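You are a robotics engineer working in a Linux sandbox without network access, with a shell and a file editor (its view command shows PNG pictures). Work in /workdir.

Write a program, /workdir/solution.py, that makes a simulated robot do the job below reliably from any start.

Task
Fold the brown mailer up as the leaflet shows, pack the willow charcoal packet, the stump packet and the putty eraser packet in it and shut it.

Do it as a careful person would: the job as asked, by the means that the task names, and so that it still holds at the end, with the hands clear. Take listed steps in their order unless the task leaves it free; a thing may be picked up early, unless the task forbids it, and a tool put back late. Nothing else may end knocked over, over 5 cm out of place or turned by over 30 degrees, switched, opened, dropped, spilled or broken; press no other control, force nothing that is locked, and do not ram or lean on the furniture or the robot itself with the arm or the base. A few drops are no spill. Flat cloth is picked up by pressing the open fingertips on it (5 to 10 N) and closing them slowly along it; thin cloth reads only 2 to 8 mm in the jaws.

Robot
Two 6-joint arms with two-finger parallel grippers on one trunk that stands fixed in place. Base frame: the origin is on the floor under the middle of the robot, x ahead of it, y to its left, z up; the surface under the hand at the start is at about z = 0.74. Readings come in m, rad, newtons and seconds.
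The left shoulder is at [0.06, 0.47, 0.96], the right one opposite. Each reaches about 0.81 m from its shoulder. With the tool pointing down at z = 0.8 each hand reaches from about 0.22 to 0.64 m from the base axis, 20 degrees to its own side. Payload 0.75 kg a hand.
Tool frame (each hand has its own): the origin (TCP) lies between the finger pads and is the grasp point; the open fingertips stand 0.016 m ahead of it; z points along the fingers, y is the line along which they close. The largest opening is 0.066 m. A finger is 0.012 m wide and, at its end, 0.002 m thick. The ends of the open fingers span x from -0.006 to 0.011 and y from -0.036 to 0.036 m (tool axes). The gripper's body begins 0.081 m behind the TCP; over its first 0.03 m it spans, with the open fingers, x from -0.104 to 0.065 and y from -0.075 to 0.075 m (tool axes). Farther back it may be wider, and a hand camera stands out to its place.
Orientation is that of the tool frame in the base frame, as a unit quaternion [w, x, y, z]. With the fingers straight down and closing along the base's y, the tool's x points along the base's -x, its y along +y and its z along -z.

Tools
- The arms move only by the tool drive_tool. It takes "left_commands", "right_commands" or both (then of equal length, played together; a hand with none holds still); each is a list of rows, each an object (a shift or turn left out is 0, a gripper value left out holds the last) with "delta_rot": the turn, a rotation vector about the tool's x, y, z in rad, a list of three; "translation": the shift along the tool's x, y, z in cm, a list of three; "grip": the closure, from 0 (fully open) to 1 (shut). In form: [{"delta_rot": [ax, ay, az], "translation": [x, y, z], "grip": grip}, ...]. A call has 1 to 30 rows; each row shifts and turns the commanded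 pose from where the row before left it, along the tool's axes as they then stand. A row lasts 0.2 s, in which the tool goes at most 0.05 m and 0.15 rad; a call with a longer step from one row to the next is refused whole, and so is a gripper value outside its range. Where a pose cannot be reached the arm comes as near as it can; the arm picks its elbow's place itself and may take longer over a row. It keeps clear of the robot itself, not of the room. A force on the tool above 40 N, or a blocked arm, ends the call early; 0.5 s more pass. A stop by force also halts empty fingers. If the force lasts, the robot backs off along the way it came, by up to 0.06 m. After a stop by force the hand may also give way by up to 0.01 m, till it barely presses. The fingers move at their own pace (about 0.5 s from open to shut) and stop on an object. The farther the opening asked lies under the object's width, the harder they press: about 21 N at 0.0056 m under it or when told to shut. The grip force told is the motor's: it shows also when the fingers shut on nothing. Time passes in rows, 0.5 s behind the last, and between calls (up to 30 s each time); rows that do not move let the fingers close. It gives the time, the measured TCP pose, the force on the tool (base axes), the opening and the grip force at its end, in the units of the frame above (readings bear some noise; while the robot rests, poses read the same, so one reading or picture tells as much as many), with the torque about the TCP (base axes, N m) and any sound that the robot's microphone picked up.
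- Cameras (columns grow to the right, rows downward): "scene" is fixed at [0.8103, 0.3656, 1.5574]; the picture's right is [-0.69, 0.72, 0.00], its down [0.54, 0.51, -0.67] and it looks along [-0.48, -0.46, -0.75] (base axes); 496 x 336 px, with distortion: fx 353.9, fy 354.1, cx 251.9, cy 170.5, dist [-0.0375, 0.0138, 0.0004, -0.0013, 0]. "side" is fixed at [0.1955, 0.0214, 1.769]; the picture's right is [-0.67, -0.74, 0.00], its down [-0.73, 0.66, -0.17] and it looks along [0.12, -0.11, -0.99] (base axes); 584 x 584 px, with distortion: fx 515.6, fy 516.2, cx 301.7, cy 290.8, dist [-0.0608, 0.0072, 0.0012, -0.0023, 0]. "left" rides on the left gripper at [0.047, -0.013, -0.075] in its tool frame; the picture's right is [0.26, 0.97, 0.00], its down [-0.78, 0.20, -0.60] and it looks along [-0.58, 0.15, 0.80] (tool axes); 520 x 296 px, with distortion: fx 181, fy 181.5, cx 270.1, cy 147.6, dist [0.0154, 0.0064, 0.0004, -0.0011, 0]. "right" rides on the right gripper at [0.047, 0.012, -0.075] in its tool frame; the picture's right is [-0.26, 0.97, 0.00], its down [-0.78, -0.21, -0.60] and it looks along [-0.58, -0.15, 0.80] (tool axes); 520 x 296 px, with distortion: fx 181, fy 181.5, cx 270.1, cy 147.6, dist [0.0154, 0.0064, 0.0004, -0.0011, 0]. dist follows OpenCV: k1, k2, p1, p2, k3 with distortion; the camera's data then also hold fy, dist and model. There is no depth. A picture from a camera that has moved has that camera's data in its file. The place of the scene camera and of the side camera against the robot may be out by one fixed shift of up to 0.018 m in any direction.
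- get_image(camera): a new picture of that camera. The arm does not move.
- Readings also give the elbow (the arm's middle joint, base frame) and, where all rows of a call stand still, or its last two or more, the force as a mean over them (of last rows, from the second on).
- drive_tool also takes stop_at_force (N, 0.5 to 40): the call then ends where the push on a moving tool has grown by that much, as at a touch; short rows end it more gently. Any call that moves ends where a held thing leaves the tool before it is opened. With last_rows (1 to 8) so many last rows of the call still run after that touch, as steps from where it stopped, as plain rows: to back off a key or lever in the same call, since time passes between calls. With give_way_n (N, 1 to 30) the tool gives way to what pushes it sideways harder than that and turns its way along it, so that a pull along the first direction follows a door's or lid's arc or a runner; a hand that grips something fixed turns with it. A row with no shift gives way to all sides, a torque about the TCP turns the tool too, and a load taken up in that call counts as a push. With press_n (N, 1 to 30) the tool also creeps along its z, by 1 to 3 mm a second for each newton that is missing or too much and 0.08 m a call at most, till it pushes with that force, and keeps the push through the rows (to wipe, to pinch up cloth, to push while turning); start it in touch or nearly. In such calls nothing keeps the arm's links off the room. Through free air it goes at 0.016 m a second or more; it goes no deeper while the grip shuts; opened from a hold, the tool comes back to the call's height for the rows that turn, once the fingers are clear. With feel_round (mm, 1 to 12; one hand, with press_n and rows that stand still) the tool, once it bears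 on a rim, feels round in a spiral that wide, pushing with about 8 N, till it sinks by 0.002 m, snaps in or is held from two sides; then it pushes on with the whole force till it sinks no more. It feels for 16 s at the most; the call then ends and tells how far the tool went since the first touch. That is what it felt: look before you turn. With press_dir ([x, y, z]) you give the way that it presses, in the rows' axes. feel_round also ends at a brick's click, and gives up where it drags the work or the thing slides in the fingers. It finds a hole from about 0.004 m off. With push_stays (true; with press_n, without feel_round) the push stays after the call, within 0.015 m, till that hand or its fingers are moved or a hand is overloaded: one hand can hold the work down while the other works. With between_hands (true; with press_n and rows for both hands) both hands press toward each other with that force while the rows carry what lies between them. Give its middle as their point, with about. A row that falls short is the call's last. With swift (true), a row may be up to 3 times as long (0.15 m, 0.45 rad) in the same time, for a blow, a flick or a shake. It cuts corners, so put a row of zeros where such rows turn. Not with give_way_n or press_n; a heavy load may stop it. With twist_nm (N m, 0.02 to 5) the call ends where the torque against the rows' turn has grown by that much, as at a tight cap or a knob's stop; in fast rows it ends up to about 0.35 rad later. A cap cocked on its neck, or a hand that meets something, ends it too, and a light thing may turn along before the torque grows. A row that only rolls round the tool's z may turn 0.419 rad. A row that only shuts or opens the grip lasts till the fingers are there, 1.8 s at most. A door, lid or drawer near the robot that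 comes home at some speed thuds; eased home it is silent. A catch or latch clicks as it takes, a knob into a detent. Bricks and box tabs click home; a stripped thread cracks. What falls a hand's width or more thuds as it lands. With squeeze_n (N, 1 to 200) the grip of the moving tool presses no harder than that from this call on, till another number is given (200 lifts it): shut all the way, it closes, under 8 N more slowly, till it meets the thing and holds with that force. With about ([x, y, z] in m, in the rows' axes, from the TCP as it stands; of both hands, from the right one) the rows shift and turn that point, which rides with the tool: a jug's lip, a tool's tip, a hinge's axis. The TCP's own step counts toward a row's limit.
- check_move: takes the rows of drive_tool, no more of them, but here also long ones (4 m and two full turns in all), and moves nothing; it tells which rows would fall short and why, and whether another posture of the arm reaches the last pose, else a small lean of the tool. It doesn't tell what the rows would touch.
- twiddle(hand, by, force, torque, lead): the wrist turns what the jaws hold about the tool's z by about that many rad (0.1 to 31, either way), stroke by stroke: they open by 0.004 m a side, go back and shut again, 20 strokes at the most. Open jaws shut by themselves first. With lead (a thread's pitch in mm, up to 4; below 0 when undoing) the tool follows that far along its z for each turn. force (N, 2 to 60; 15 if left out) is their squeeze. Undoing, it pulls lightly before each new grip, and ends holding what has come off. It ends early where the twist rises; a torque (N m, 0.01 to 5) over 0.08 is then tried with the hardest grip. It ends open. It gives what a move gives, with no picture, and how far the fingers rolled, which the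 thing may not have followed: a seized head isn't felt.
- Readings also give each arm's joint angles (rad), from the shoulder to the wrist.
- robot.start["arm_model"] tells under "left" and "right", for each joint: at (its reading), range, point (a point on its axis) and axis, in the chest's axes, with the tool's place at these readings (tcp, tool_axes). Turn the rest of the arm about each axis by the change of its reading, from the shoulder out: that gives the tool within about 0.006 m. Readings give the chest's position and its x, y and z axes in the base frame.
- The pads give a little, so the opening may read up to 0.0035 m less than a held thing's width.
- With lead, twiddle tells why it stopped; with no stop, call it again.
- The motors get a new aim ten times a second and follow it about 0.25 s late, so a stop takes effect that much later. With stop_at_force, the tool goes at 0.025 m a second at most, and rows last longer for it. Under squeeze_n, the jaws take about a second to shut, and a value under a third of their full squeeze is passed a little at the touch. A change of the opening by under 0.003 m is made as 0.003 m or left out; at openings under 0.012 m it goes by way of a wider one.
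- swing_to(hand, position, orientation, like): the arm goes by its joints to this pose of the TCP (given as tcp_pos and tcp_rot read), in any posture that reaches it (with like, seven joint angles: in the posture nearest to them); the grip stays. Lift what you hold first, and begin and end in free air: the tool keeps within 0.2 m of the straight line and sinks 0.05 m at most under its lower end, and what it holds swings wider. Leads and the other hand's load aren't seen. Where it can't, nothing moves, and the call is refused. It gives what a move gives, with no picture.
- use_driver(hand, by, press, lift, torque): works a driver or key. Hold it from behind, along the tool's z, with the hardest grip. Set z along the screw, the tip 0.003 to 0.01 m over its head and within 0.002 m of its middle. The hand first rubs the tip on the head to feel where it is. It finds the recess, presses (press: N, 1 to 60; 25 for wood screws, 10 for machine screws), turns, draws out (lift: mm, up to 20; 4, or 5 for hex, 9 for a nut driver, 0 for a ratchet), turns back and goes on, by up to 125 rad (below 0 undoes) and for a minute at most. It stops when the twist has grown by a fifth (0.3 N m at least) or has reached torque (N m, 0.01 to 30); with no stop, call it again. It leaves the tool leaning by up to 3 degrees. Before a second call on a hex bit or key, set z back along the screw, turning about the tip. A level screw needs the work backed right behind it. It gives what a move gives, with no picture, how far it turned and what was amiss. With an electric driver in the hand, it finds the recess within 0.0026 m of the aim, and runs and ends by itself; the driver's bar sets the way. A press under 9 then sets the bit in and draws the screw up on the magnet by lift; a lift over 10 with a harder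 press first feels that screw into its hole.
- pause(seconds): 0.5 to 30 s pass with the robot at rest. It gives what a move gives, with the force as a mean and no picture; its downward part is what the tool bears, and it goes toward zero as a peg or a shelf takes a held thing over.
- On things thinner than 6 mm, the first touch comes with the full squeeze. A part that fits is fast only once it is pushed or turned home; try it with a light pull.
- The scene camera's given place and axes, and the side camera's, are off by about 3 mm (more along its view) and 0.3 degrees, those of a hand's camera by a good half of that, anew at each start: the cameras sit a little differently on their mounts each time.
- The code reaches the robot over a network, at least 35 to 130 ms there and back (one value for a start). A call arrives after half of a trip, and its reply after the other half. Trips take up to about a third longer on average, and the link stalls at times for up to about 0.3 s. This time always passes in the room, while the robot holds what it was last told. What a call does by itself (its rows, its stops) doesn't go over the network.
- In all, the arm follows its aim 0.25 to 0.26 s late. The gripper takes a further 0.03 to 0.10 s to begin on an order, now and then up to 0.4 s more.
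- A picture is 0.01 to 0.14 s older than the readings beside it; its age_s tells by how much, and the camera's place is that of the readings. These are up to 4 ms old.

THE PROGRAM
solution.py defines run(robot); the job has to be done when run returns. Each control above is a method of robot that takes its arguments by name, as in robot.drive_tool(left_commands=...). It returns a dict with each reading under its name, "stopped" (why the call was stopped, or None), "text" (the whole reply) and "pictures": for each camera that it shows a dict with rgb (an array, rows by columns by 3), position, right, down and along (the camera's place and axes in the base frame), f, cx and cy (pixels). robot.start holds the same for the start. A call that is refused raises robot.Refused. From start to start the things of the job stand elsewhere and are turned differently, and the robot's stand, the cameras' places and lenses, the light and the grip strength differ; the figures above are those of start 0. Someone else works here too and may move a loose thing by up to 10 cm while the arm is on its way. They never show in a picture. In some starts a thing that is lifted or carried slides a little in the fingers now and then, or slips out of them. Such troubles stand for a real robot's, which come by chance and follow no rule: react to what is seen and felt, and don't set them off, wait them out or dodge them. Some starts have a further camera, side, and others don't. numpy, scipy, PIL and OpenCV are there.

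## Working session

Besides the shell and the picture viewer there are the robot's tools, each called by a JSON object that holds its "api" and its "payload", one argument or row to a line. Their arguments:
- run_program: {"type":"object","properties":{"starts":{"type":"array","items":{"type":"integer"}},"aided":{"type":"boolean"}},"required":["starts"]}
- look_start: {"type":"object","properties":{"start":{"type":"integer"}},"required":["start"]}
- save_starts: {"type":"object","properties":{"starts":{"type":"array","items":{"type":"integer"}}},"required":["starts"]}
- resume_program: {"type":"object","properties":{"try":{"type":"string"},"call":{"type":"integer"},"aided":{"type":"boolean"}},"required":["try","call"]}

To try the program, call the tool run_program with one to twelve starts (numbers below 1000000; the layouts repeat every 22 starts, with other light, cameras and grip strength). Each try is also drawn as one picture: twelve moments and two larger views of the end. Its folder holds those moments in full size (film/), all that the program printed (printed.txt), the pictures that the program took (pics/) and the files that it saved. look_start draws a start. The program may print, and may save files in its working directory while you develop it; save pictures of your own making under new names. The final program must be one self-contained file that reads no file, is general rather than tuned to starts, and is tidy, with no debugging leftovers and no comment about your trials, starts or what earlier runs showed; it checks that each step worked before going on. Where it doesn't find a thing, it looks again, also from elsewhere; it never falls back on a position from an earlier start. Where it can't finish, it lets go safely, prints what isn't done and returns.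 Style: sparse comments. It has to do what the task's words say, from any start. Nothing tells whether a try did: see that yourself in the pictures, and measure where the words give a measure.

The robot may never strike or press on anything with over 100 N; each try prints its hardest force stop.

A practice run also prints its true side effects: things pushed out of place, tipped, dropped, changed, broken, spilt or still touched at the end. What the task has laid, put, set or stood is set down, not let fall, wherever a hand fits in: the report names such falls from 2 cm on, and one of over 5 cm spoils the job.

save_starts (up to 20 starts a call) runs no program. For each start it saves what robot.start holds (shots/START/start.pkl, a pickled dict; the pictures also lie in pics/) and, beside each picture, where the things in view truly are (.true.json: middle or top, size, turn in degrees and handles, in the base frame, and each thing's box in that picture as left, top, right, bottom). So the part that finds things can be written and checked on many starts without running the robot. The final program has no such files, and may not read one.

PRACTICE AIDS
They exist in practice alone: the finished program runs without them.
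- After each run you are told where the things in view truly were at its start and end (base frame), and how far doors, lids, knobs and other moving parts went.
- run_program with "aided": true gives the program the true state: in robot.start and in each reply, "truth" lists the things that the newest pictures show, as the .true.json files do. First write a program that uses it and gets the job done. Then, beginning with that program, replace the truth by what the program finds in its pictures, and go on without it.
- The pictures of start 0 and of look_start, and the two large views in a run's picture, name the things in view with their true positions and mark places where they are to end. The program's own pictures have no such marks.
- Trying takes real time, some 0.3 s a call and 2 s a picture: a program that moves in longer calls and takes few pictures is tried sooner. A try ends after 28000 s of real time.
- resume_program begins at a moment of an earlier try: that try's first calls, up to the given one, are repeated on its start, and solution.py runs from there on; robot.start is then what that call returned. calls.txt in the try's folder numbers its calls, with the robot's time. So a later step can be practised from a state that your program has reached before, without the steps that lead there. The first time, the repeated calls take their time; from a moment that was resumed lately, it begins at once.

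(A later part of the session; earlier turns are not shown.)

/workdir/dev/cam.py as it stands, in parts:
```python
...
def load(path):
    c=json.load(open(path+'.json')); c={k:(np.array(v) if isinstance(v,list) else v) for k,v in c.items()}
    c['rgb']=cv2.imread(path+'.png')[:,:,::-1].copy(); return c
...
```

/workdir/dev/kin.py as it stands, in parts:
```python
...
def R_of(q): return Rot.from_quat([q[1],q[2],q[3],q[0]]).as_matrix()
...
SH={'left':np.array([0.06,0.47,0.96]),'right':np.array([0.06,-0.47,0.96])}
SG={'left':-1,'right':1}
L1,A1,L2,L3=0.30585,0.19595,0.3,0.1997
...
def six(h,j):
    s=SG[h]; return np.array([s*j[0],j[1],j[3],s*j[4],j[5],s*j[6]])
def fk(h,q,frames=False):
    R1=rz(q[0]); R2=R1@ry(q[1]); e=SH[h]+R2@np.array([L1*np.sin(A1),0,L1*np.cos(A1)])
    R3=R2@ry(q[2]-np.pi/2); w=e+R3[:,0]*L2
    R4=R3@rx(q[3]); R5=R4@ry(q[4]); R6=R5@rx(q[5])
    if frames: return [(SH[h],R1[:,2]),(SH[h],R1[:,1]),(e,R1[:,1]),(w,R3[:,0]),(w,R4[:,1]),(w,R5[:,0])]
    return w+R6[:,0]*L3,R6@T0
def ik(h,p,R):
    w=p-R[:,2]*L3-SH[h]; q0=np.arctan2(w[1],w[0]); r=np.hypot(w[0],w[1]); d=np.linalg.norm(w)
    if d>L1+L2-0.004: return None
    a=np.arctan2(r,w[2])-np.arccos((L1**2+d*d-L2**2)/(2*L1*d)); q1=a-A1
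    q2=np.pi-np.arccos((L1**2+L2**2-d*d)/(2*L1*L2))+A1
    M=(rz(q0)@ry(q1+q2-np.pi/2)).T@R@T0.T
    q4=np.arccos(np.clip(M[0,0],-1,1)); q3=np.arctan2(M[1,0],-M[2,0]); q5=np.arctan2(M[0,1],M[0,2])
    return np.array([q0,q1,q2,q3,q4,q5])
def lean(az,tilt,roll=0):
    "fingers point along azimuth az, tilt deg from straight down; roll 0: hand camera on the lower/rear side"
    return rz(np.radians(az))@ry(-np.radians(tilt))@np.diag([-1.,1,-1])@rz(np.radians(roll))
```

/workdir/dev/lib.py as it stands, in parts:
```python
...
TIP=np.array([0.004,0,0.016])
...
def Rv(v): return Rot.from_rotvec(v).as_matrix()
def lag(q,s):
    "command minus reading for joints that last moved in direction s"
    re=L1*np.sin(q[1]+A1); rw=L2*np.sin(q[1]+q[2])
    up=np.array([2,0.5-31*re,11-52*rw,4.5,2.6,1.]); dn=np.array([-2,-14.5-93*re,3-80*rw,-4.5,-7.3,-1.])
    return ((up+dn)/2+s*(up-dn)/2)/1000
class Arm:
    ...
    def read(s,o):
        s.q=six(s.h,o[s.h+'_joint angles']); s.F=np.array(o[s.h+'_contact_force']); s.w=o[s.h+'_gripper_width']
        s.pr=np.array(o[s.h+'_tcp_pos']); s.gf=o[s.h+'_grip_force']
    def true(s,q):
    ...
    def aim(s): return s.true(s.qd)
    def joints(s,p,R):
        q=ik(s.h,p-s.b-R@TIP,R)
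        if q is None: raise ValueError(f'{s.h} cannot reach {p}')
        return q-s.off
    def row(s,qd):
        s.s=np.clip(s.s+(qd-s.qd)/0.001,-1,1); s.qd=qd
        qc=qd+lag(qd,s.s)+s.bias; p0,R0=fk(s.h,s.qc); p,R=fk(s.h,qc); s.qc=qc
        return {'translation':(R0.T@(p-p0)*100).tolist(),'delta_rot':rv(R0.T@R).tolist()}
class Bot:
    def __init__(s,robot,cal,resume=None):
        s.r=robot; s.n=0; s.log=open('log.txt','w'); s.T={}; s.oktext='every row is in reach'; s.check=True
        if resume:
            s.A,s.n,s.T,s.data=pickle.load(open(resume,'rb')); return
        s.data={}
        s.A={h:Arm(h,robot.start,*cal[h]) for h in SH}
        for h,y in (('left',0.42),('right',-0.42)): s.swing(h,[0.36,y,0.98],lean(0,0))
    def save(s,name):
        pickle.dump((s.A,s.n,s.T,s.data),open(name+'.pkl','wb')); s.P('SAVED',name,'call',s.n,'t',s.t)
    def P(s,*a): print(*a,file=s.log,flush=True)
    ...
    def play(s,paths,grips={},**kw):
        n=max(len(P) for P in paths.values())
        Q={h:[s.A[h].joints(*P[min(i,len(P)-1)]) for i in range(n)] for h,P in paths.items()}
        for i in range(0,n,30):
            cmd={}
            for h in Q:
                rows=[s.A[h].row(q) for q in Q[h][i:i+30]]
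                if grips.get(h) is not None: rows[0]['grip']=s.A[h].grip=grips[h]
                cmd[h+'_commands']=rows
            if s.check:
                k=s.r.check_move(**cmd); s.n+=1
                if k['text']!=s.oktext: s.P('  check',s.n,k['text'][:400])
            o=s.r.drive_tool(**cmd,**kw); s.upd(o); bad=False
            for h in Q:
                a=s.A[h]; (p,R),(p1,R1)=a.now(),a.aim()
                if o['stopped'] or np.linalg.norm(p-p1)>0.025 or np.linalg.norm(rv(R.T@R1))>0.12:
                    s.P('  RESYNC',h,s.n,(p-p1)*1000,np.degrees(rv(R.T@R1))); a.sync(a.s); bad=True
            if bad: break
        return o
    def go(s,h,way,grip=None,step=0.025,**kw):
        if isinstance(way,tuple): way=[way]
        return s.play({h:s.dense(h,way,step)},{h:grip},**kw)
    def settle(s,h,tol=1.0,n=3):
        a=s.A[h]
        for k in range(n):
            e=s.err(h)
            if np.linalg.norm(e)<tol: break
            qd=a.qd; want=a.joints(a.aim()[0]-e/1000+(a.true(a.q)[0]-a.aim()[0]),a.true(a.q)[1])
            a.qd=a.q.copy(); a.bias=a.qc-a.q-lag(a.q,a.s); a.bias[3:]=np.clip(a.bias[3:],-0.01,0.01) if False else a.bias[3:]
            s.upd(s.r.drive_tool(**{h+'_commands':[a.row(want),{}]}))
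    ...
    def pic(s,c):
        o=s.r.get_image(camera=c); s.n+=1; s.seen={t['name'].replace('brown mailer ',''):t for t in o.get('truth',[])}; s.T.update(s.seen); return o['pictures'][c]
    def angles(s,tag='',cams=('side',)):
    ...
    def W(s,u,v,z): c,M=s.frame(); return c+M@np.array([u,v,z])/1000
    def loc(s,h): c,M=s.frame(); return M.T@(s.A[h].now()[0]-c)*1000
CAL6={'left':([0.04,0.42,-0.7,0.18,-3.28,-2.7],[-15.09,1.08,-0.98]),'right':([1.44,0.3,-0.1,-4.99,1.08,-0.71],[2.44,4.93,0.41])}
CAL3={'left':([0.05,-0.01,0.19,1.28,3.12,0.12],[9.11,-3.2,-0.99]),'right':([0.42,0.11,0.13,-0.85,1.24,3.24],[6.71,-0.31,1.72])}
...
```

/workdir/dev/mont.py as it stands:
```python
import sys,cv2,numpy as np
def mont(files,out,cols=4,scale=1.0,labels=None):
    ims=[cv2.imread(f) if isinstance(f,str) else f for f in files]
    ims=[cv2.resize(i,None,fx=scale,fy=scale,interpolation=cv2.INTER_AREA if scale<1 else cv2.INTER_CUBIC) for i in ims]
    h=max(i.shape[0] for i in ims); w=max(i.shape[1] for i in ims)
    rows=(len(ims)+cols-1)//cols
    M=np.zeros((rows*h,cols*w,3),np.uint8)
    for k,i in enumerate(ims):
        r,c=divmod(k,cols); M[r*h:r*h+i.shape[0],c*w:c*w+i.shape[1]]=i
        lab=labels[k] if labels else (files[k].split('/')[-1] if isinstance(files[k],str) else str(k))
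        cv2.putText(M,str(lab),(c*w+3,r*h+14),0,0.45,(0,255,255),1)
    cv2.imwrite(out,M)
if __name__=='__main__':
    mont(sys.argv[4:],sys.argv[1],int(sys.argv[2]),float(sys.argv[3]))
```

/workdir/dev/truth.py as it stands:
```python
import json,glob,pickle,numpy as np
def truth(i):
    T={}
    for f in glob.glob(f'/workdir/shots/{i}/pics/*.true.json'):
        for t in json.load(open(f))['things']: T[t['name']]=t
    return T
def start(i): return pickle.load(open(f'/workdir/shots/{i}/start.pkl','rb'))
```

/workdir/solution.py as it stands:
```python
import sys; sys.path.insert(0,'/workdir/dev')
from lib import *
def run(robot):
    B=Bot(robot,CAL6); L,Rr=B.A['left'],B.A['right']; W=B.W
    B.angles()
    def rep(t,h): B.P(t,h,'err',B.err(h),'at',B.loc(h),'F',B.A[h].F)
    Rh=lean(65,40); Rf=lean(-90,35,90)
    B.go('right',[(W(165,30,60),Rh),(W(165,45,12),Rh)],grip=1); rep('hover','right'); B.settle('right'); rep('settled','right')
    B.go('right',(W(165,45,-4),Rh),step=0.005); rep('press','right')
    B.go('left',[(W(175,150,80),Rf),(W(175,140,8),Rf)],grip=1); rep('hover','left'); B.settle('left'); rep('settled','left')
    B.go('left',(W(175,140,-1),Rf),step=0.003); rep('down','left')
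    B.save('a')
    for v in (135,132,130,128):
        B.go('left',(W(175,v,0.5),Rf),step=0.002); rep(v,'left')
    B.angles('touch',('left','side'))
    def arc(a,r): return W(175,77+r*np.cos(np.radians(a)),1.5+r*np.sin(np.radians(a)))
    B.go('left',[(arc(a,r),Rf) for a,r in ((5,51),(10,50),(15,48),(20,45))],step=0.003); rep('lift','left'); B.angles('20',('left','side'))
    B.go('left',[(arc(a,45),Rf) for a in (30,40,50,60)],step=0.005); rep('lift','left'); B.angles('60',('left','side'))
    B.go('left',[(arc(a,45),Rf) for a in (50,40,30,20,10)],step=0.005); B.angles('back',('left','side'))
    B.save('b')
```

View /workdir/v/a.png

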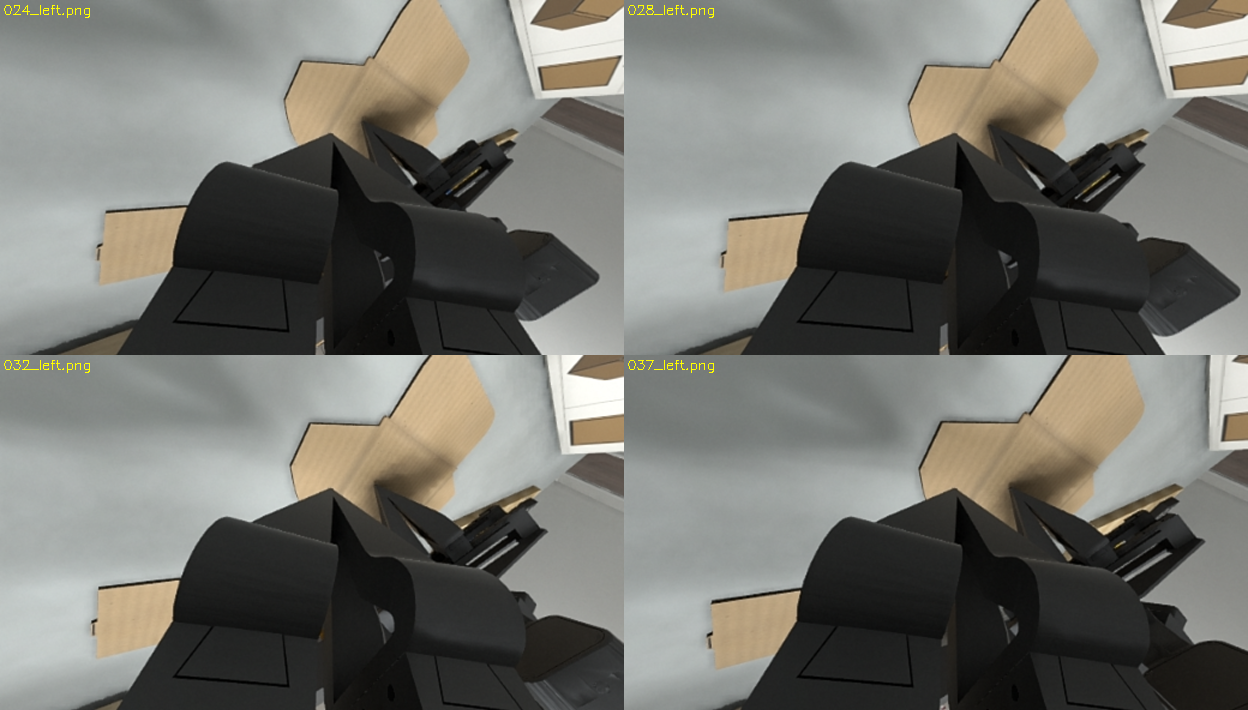

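```bash
cd /workdir; cat > dev/dry.py <<'E'
"kinematic dry run: python3 dev/dry.py START"
import sys,os,pickle,runpy; sys.path.insert(0,'/workdir/dev')
from lib import *
from truth import truth
class Fake:
    class Refused(Exception): pass
    def __init__(s,i):
        s.start=pickle.load(open(f'/workdir/shots/{i}/start.pkl','rb')); s.truth=list(truth(i).values()); s.start['truth']=s.truth
        s.q={h:six(h,s.start[h+'_joint angles']) for h in SH}; s.c={h:fk(h,s.q[h]) for h in SH}; s.t=0; s.w={h:0.066 for h in SH}; s.qc=dict(s.q)
    def put(s,h,p,R):
        s.c[h]=(p,R); qc=ik(h,p,R); assert qc is not None,('reach',h,p)
        s.q[h]=np.clip(s.q[h],qc-lag(qc,1),qc-lag(qc,-1))
    def out(s):
        o={'text':'','stopped':None,'t':s.t,'truth':s.truth,'pictures':s.start['pictures']}
        for h in SH:
            q=s.q[h]; g=SG[h]; o[h+'_joint angles']=[g*q[0],q[1],0,q[2],g*q[3],q[4],g*q[5]]; o[h+'_tcp_pos']=fk(h,q)[0]
            o[h+'_contact_force']=[0,0,0]; o[h+'_gripper_width']=s.w[h]; o[h+'_grip_force']=0
        return o
    def swing_to(s,hand,position,orientation,like=None): s.put(hand,np.array(position),R_of(orientation)); return s.out()
    def check_move(s,**k): return {'text':'every row is in reach'}
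    def pause(s,seconds): return s.out()
    def get_image(s,camera): return s.out()
    def drive_tool(s,**k):
        for h in SH:
            for r in k.get(h+'_commands',[]):
                p,R=s.c[h]; t=np.array(r.get('translation',[0,0,0]))/100; v=np.array(r.get('delta_rot',[0,0,0.]))
                assert np.linalg.norm(t)<=0.05 and np.linalg.norm(v)<=0.15,('long row',t,v)
                s.put(h,p+R@t,R@Rv(v))
                if 'grip' in r: s.w[h]=0.066*(1-r['grip'])
        return s.out()
os.makedirs('/tmp/dry',exist_ok=True); os.chdir('/tmp/dry')
import lib
F=Fake(int(sys.argv[1])); _i=lib.Bot.__init__
def init(s,robot,cal,resume=None):
    _i(s,robot,cal,resume)
    if resume:
        for h,a in s.A.items(): F.q[h]=a.q.copy(); F.c[h]=fk(h,a.qc)
        F.truth=[{**t,'name':t['name']} for t in s.T.values()]
lib.Bot.__init__=init
runpy.run_path('/workdir/solution.py')['run'](F); print('dry ok')
E
python3 - <<'E'
s=open('dev/lib.py').read()
s=s.replace("""        return q-s.off
""","""        q=q-s.off
        if abs(q[5])>3.0 or abs(q[3])>3.0 or q[4]>2.15 or q[1]>1.2 or np.linalg.norm(fk(s.h,q)[0]-fk(s.h,q)[1][:,2]*L3-SH[s.h])>0.598: raise ValueError(f'{s.h} joint limit {q} at {p}')
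        return q
""")
s=s.replace("""        for i in range(0,n,30):
            cmd={}""","""        for h in Q:
            d=np.abs(np.diff([s.A[h].qd]+Q[h],axis=0)).max()
            if d>0.6: raise ValueError(f'{h} joint jump {d}')
        for i in range(0,n,30):
            cmd={}""")
open('dev/lib.py','w').write(s)
E
sed -i 's/Rf=lean(-90,35,90)/Rf=lean(-90,25,-90)/' solution.py; python3 dev/dry.py 6 2>&1 | tail -3
```

```text
dry ok
```

{"api": "run_program", "payload": {
  "starts": [6],
  "aided": true
}}

```text
start 6: the program ran to its end; ended at 32 s after 37 calls; force stops 0; side effects: mailer lid is still touched; picture: runs/010_start6/film.png
truly, at the start (base frame, m): brown mailer middle [0.311, 0.045, 0.741], turned -90.0 degrees; willow charcoal packet middle [0.506, -0.397, 0.766], turned -151.0 degrees; brown mailer inside top [0.315, 0.045, 0.743], turned -90.0 degrees; stump packet middle [0.464, -0.323, 0.766], turned -151.0 degrees; putty eraser packet middle [0.422, -0.249, 0.766], turned -151.0 degrees; brown mailer front wall middle [0.229, 0.045, 0.741], turned to 0.0 degrees (shut 90.0, open 0.0); brown mailer right front ear middle [0.23, -0.063, 0.741], turned to -0.0 degrees (shut 90.0, open 0.0); brown mailer right outer wall middle [0.311, -0.075, 0.741], turned to -0.0 degrees (shut 90.0, open 0.0); brown mailer right wall top middle [0.311, -0.11, 0.741], turned to -0.0 degrees (shut 90.0, open 0.0); brown mailer back wall middle [0.395, 0.044, 0.741], turned to -0.0 degrees (shut 90.0, open 0.0); brown mailer right back ear middle [0.393, -0.063, 0.741], turned to 0.0 degrees (shut 90.0, open 0.0); brown mailer right inner wall middle [0.311, -0.144, 0.741], turned to -0.0 degrees (shut 90.0, open 0.0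); brown mailer left front ear middle [0.23, 0.152, 0.741], turned to -0.0 degrees (shut 90.0, open 0.0); brown mailer left outer wall middle [0.311, 0.165, 0.741], turned to -0.0 degrees (shut 90.0, open 0.0); brown mailer left back ear middle [0.393, 0.152, 0.741], turned to 0.0 degrees (shut 90.0, open 0.0); brown mailer lid middle [0.476, 0.044, 0.741], turned to -0.0 degrees (shut 90.0, open 0.0)
truly, at the end (base frame, m): brown mailer middle [0.314, 0.048, 0.742], turned -90.0 degrees; willow charcoal packet middle [0.506, -0.397, 0.766], turned -151.0 degrees; brown mailer inside top [0.318, 0.048, 0.743], turned -90.0 degrees; stump packet middle [0.464, -0.323, 0.766], turned -151.0 degrees; putty eraser packet middle [0.422, -0.249, 0.766], turned -151.0 degrees; brown mailer left lid wing middle [0.478, 0.148, 0.741], turned to 0.0 degrees (shut 90.0, open 0.0); brown mailer lid middle [0.479, 0.048, 0.741], turned to 0.0 degrees (shut 90.0, open 0.0); brown mailer tuck flap middle [0.557, 0.048, 0.741], turned to 0.0 degrees (shut 90.0, open 0.0); brown mailer back wall middle [0.398, 0.048, 0.741], turned to -0.0 degrees (shut 90.0, open 0.0); brown mailer left back ear middle [0.396, 0.155, 0.742], turned to 0.0 degrees (shut 90.0, open 0.0); brown mailer right lid wing middle [0.479, -0.052, 0.741], turned to 0.0 degrees (shut 90.0, open 0.0); brown mailer right back ear middle [0.396, -0.06, 0.742], turned to 0.0 degrees (shut 90.0, open 0.0); brown mailer left outer wall middle [0.314, 0.168, 0.742], turned to 0.0 degrees (shut 90.0, open 0.0); brown mailer left wall top middle [0.314, 0.202, 0.742], turned to -0.0 degrees (shut 90.0, open 0.0); brown mailer left inner wall middle [0.314, 0.236, 0.742], turned to -0.0 degrees (shut 90.0, open 0.0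); brown mailer right outer wall middle [0.315, -0.072, 0.742], turned to 0.0 degrees (shut 90.0, open 0.0)
truly, parts that move: brown mailer front wall turns from 90 (shut) to 0 (open) degrees: 0 at the start, 0 to 0 on the way, 0 at the end; brown mailer right front ear turns from 90 (shut) to 0 (open) degrees: -0 at the start, -0 to -0 on the way, -0 at the end; brown mailer right outer wall turns from 90 (shut) to 0 (open) degrees: -0 at the start, -0 to -0 on the way, 0 at the end; brown mailer right wall top turns from 90 (shut) to 0 (open) degrees: -0 at the start, -0 to -0 on the way, -0 at the end; brown mailer back wall turns from 90 (shut) to 0 (open) degrees: -0 at the start, -0 to -0 on the way, -0 at the end; brown mailer right back ear turns from 90 (shut) to 0 (open) degrees: 0 at the start, 0 to 0 on the way, 0 at the end; brown mailer right inner wall turns from 90 (shut) to 0 (open) degrees: -0 at the start, -0 to -0 on the way, -0 at the end; brown mailer left front ear turns from 90 (shut) to 0 (open) degrees: -0 at the start, -0 to -0 on the way, -0 at the end
```

```bash
cd /workdir; D=$(ls -d runs/* | tail -1); cat $D/log.txt | cut -c1-230; rm v/a.png; python3 dev/mont.py v/a.png 2 1.2 $(ls $D/pics/*_left.png | tail -4)
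```

```text
 pic 3 [0.311, 0.045, 0.741] -90.0 0 {}
hover right err [ 1.2 -0.1  1.7] at [166.2  44.9  13.7] F [-11.4 -14.6   5.8]
settled right err [-0.7 -0.9 -1.2] at [164.9  43.7  10.8] F [16.4 17.7 -9.5]
press right err [ 3.9  2.9 11.2] at [168.9  47.9   7.2] F [-10.3 -10.2  10.7]
hover left err [ 1.9 -0.1  0.2] at [176.9 139.9   8.2] F [-9.8  4.1  3.9]
settled left err [ 0.4  0.2 -0. ] at [175.2 139.8   7.9] F [15.6 -6.8 -7. ]
down left err [ 0.4 -0.2  0.8] at [175.4 139.8  -0.2] F [-10.1   3.7   5.4]
SAVED a call 15 t 19.5
135 left err [-1.1  1.6 -0.4] at [173.9 136.6   0.1] F [-11.1   5.1   3.3]
132 left err [ 0.2  4.7 -0.8] at [175.2 136.7  -0.3] F [-12.3   7.1   3.9]
130 left err [ 1.6  6.6 -0.8] at [176.6 136.6  -0.3] F [-13.8   7.5   4.6]
128 left err [ 2.3  8.6 -0.7] at [177.3 136.6  -0.2] F [-13.5   8.5   3.6]
touch pic 25 [0.314, 0.047, 0.742] -90.0 0 {}
lift left err [0.2 1.5 1.7] at [175.2 120.8  18.6] F [-0.2 -0.9 -9. ]
20 pic 29 [0.314, 0.047, 0.742] -90.0 0 {}
lift left err [-0.8  1.4  0.7] at [174.2 100.9  41.2] F [ 0.2 -0.7 -8.1]
60 pic 33 [0.314, 0.048, 0.742] -90.0 0 {}
back pic 37 [0.314, 0.048, 0.742] -90.0 0 {}
SAVED b call 37 t 31.8
```

View /workdir/v/a.png

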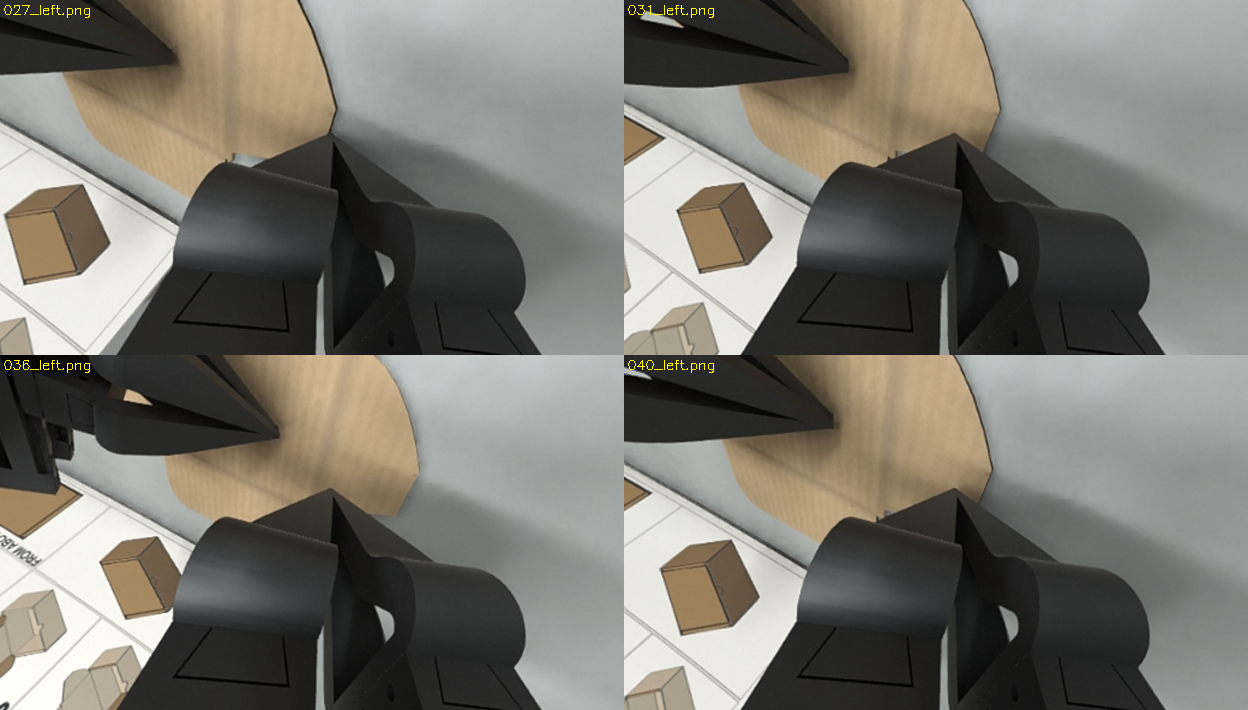

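```bash
cd /workdir
cat > solution.py <<'E'
import sys; sys.path.insert(0,'/workdir/dev')
from lib import *
def run(robot):
    B=Bot(robot,CAL6,'/workdir/runs/010_start6/a.pkl'); L,Rr=B.A['left'],B.A['right']; W=B.W; B.check=False
    B.pic('left')
    def rep(t):
        B.pic('left'); B.P(t,B.n,'at',B.loc('left'),'F',L.F,'wing',B.seen.get('left lid wing',{}).get('now'),B.seen.get('brown mailer',{}).get('centre'))
    for name,R,g,dy in (('A',lean(-90,25,-90),1,0),('B',lean(-90,48,-90),1,0),('C',lean(-90,55,-90),0,0.033)):
        sg=np.sign(-R[2,1]); off=-R[:,1]*dy*sg
        B.go('left',[(L.aim()[0]+[0,0,0.03],None),(W(175,145,30)+off,R),(W(175,145,4)+off,R)],grip=g); B.settle('left')
        B.go('left',(W(175,143,-3)+off,R),step=0.002); rep(name+' down')
        B.go('left',(W(175,118,-3)+off,R),step=0.003); rep(name+' in')
        for z in (0,2,4,7,12):
            B.go('left',(W(175,118,z)+off,R),step=0.0007); rep(name+' up%d'%z)
        B.go('left',(W(175,150,12)+off,R),step=0.005); rep(name+' out')
E
python3 dev/dry.py 6 2>&1 | tail -3
```

```text
dry ok
```

{"api": "resume_program", "payload": {
  "try": "runs/010_start6",
  "call": 15,
  "aided": true
}}

```text
start 6: the program ran to its end; ended at 74 s after 57 calls; force stops 0; side effects: mailer lid is still touched; picture: runs/011_start6/film.png
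truly, at the start (base frame, m): brown mailer middle [0.311, 0.045, 0.741], turned -90.0 degrees; willow charcoal packet middle [0.506, -0.397, 0.766], turned -151.0 degrees; brown mailer inside top [0.315, 0.045, 0.743], turned -90.0 degrees; stump packet middle [0.464, -0.323, 0.766], turned -151.0 degrees; putty eraser packet middle [0.422, -0.249, 0.766], turned -151.0 degrees; brown mailer front wall middle [0.229, 0.045, 0.741], turned to 0.0 degrees (shut 90.0, open 0.0); brown mailer right front ear middle [0.23, -0.063, 0.741], turned to -0.0 degrees (shut 90.0, open 0.0); brown mailer right outer wall middle [0.311, -0.075, 0.741], turned to -0.0 degrees (shut 90.0, open 0.0); brown mailer right wall top middle [0.311, -0.11, 0.741], turned to -0.0 degrees (shut 90.0, open 0.0); brown mailer back wall middle [0.395, 0.044, 0.741], turned to -0.0 degrees (shut 90.0, open 0.0); brown mailer right back ear middle [0.393, -0.063, 0.741], turned to 0.0 degrees (shut 90.0, open 0.0); brown mailer right inner wall middle [0.311, -0.144, 0.741], turned to -0.0 degrees (shut 90.0, open 0.0); brown mailer left front ear middle [0.23, 0.152, 0.741], turned to -0.0 degrees (shut 90.0, open 0.0); brown mailer left outer wall middle [0.311, 0.165, 0.741], turned to -0.0 degrees (shut 90.0, open 0.0); brown mailer left back ear middle [0.393, 0.152, 0.741], turned to 0.0 degrees (shut 90.0, open 0.0); brown mailer lid middle [0.476, 0.044, 0.741], turned to -0.0 degrees (shut 90.0, open 0.0)
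truly, at the end (base frame, m): brown mailer middle [0.315, 0.048, 0.742], turned -90.0 degrees; willow charcoal packet middle [0.506, -0.397, 0.766], turned -151.0 degrees; brown mailer inside top [0.319, 0.048, 0.743], turned -90.0 degrees; stump packet middle [0.464, -0.323, 0.766], turned -151.0 degrees; putty eraser packet middle [0.422, -0.249, 0.766], turned -151.0 degrees; brown mailer lid middle [0.48, 0.048, 0.741], turned to 0.0 degrees (shut 90.0, open 0.0); brown mailer left lid wing middle [0.48, 0.148, 0.742], turned to 0.1 degrees (shut 90.0, open 0.0); brown mailer tuck flap middle [0.557, 0.048, 0.742], turned to 0.0 degrees (shut 90.0, open 0.0); brown mailer back wall middle [0.398, 0.048, 0.741], turned to -0.0 degrees (shut 90.0, open 0.0); brown mailer left back ear middle [0.397, 0.156, 0.742], turned to 0.0 degrees (shut 90.0, open 0.0); brown mailer right lid wing middle [0.479, -0.052, 0.742], turned to 0.0 degrees (shut 90.0, open 0.0); brown mailer right back ear middle [0.396, -0.06, 0.742], turned to 0.0 degrees (shut 90.0, open 0.0); brown mailer left outer wall middle [0.316, 0.168, 0.741], turned to 0.0 degrees (shut 90.0, open 0.0); brown mailer left wall top middle [0.316, 0.203, 0.742], turned to -0.0 degrees (shut 90.0, open 0.0); brown mailer left inner wall middle [0.316, 0.237, 0.741], turned to -0.0 degrees (shut 90.0, open 0.0); brown mailer right outer wall middle [0.315, -0.072, 0.742], turned to 0.0 degrees (shut 90.0, open 0.0)
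truly, parts that move: brown mailer front wall turns from 90 (shut) to 0 (open) degrees: 0 at the start, 0 to 0 on the way, 0 at the end; brown mailer right front ear turns from 90 (shut) to 0 (open) degrees: -0 at the start, -0 to -0 on the way, -0 at the end; brown mailer right outer wall turns from 90 (shut) to 0 (open) degrees: -0 at the start, -0 to -0 on the way, 0 at the end; brown mailer right wall top turns from 90 (shut) to 0 (open) degrees: -0 at the start, -0 to -0 on the way, -0 at the end; brown mailer back wall turns from 90 (shut) to 0 (open) degrees: -0 at the start, -0 to -0 on the way, -0 at the end; brown mailer right back ear turns from 90 (shut) to 0 (open) degrees: 0 at the start, 0 to 0 on the way, 0 at the end; brown mailer right inner wall turns from 90 (shut) to 0 (open) degrees: -0 at the start, -0 to -0 on the way, -0 at the end; brown mailer left front ear turns from 90 (shut) to 0 (open) degrees: -0 at the start, -0 to -0 on the way, -0 at the end
```

```bash
cd /workdir; D=$(ls -d runs/* | tail -1); cat $D/log.txt | cut -c1-230
```

```text
A down 21 at [175.7 143.9  -0.4] F [-11.1   7.4   9.7] wing 0.0 [0.314, 0.048, 0.742]
A in 23 at [182.5 133.5  -0.8] F [-12.8  10.2  10.4] wing 0.0 [0.315, 0.048, 0.742]
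A up0 25 at [183.  133.3  -0.2] F [-2.5  3.8 -8.2] wing 0.6 [0.315, 0.048, 0.742]
A up2 27 at [183.  133.3   0.2] F [ 4.9  2.6 -8. ] wing 1.0 [0.315, 0.048, 0.742]
A up4 29 at [183.4 133.2   1.6] F [15.  -2.3 -9. ] wing 2.8 [0.315, 0.048, 0.742]
A up7 31 at [174.9 119.    6.8] F [12.9 -6.7 -8.7] wing 1.2 [0.315, 0.048, 0.742]
A up12 33 at [172.8 120.2   9.6] F [ 6.7 -4.1 -8.4] wing 1.2 [0.315, 0.048, 0.742]
A out 35 at [175.6 152.2  12. ] F [15.  -6.7 -7.2] wing 1.2 [0.315, 0.048, 0.742]
B down 40 at [175.1 142.1  -0.1] F [-14.2   5.3  12.4] wing 1.2 [0.315, 0.048, 0.742]
B in 42 at [184.8 133.3   0.1] F [-8.5  9.  10.1] wing 0.8 [0.315, 0.048, 0.742]
B up0 44 at [181.7 133.1  -0.3] F [ 13.5   1.7 -10.3] wing 0.9 [0.315, 0.048, 0.742]
B up2 46 at [180.7 133.1  -0.1] F [ 12.8   1.7 -11.3] wing 0.9 [0.315, 0.048, 0.742]
B up4 48 at [170.4 116.7   3.8] F [ 10.   -4.3 -10.2] wing 0.0 [0.315, 0.048, 0.742]
B up7 50 at [171.1 116.1   7. ] F [ 10.3  -3.9 -10.2] wing 0.0 [0.315, 0.048, 0.742]
B up12 52 at [171.  116.   11.5] F [ 8.  -4.3 -9.8] wing 0.0 [0.315, 0.048, 0.742]
B out 54 at [174.  148.9  13.2] F [ 12.2  -4.4 -10.7] wing 0.0 [0.315, 0.048, 0.742]
C down 58 at [177.2 126.   27.8] F [-4.2  3.4 10.2] wing 0.0 [0.315, 0.048, 0.742]
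C in 60 at [187.7 113.6  27.8] F [-9.1  9.   9.7] wing 0.0 [0.315, 0.048, 0.742]
C up0 62 at [185.4 113.3  27.9] F [12.7  0.3 -9.8] wing 0.0 [0.315, 0.048, 0.742]
C up2 64 at [183.1 113.3  28. ] F [13.5 -0.8 -9.9] wing 0.0 [0.315, 0.048, 0.742]
C up4 66 at [182.7 113.2  28.2] F [ 10.9   0.8 -10.3] wing 0.0 [0.315, 0.048, 0.742]
C up7 68 at [182.7 113.1  32.3] F [ 14.6   0.4 -11.7] wing 3.8 [0.315, 0.048, 0.742]
C up12 70 at [173.6  99.1  38.9] F [10.7 -4.2 -9.2] wing 0.1 [0.315, 0.048, 0.742]
C out 72 at [175.6 130.7  38.5] F [11.7 -4.6 -8.7] wing 0.1 [0.315, 0.048, 0.742]
```

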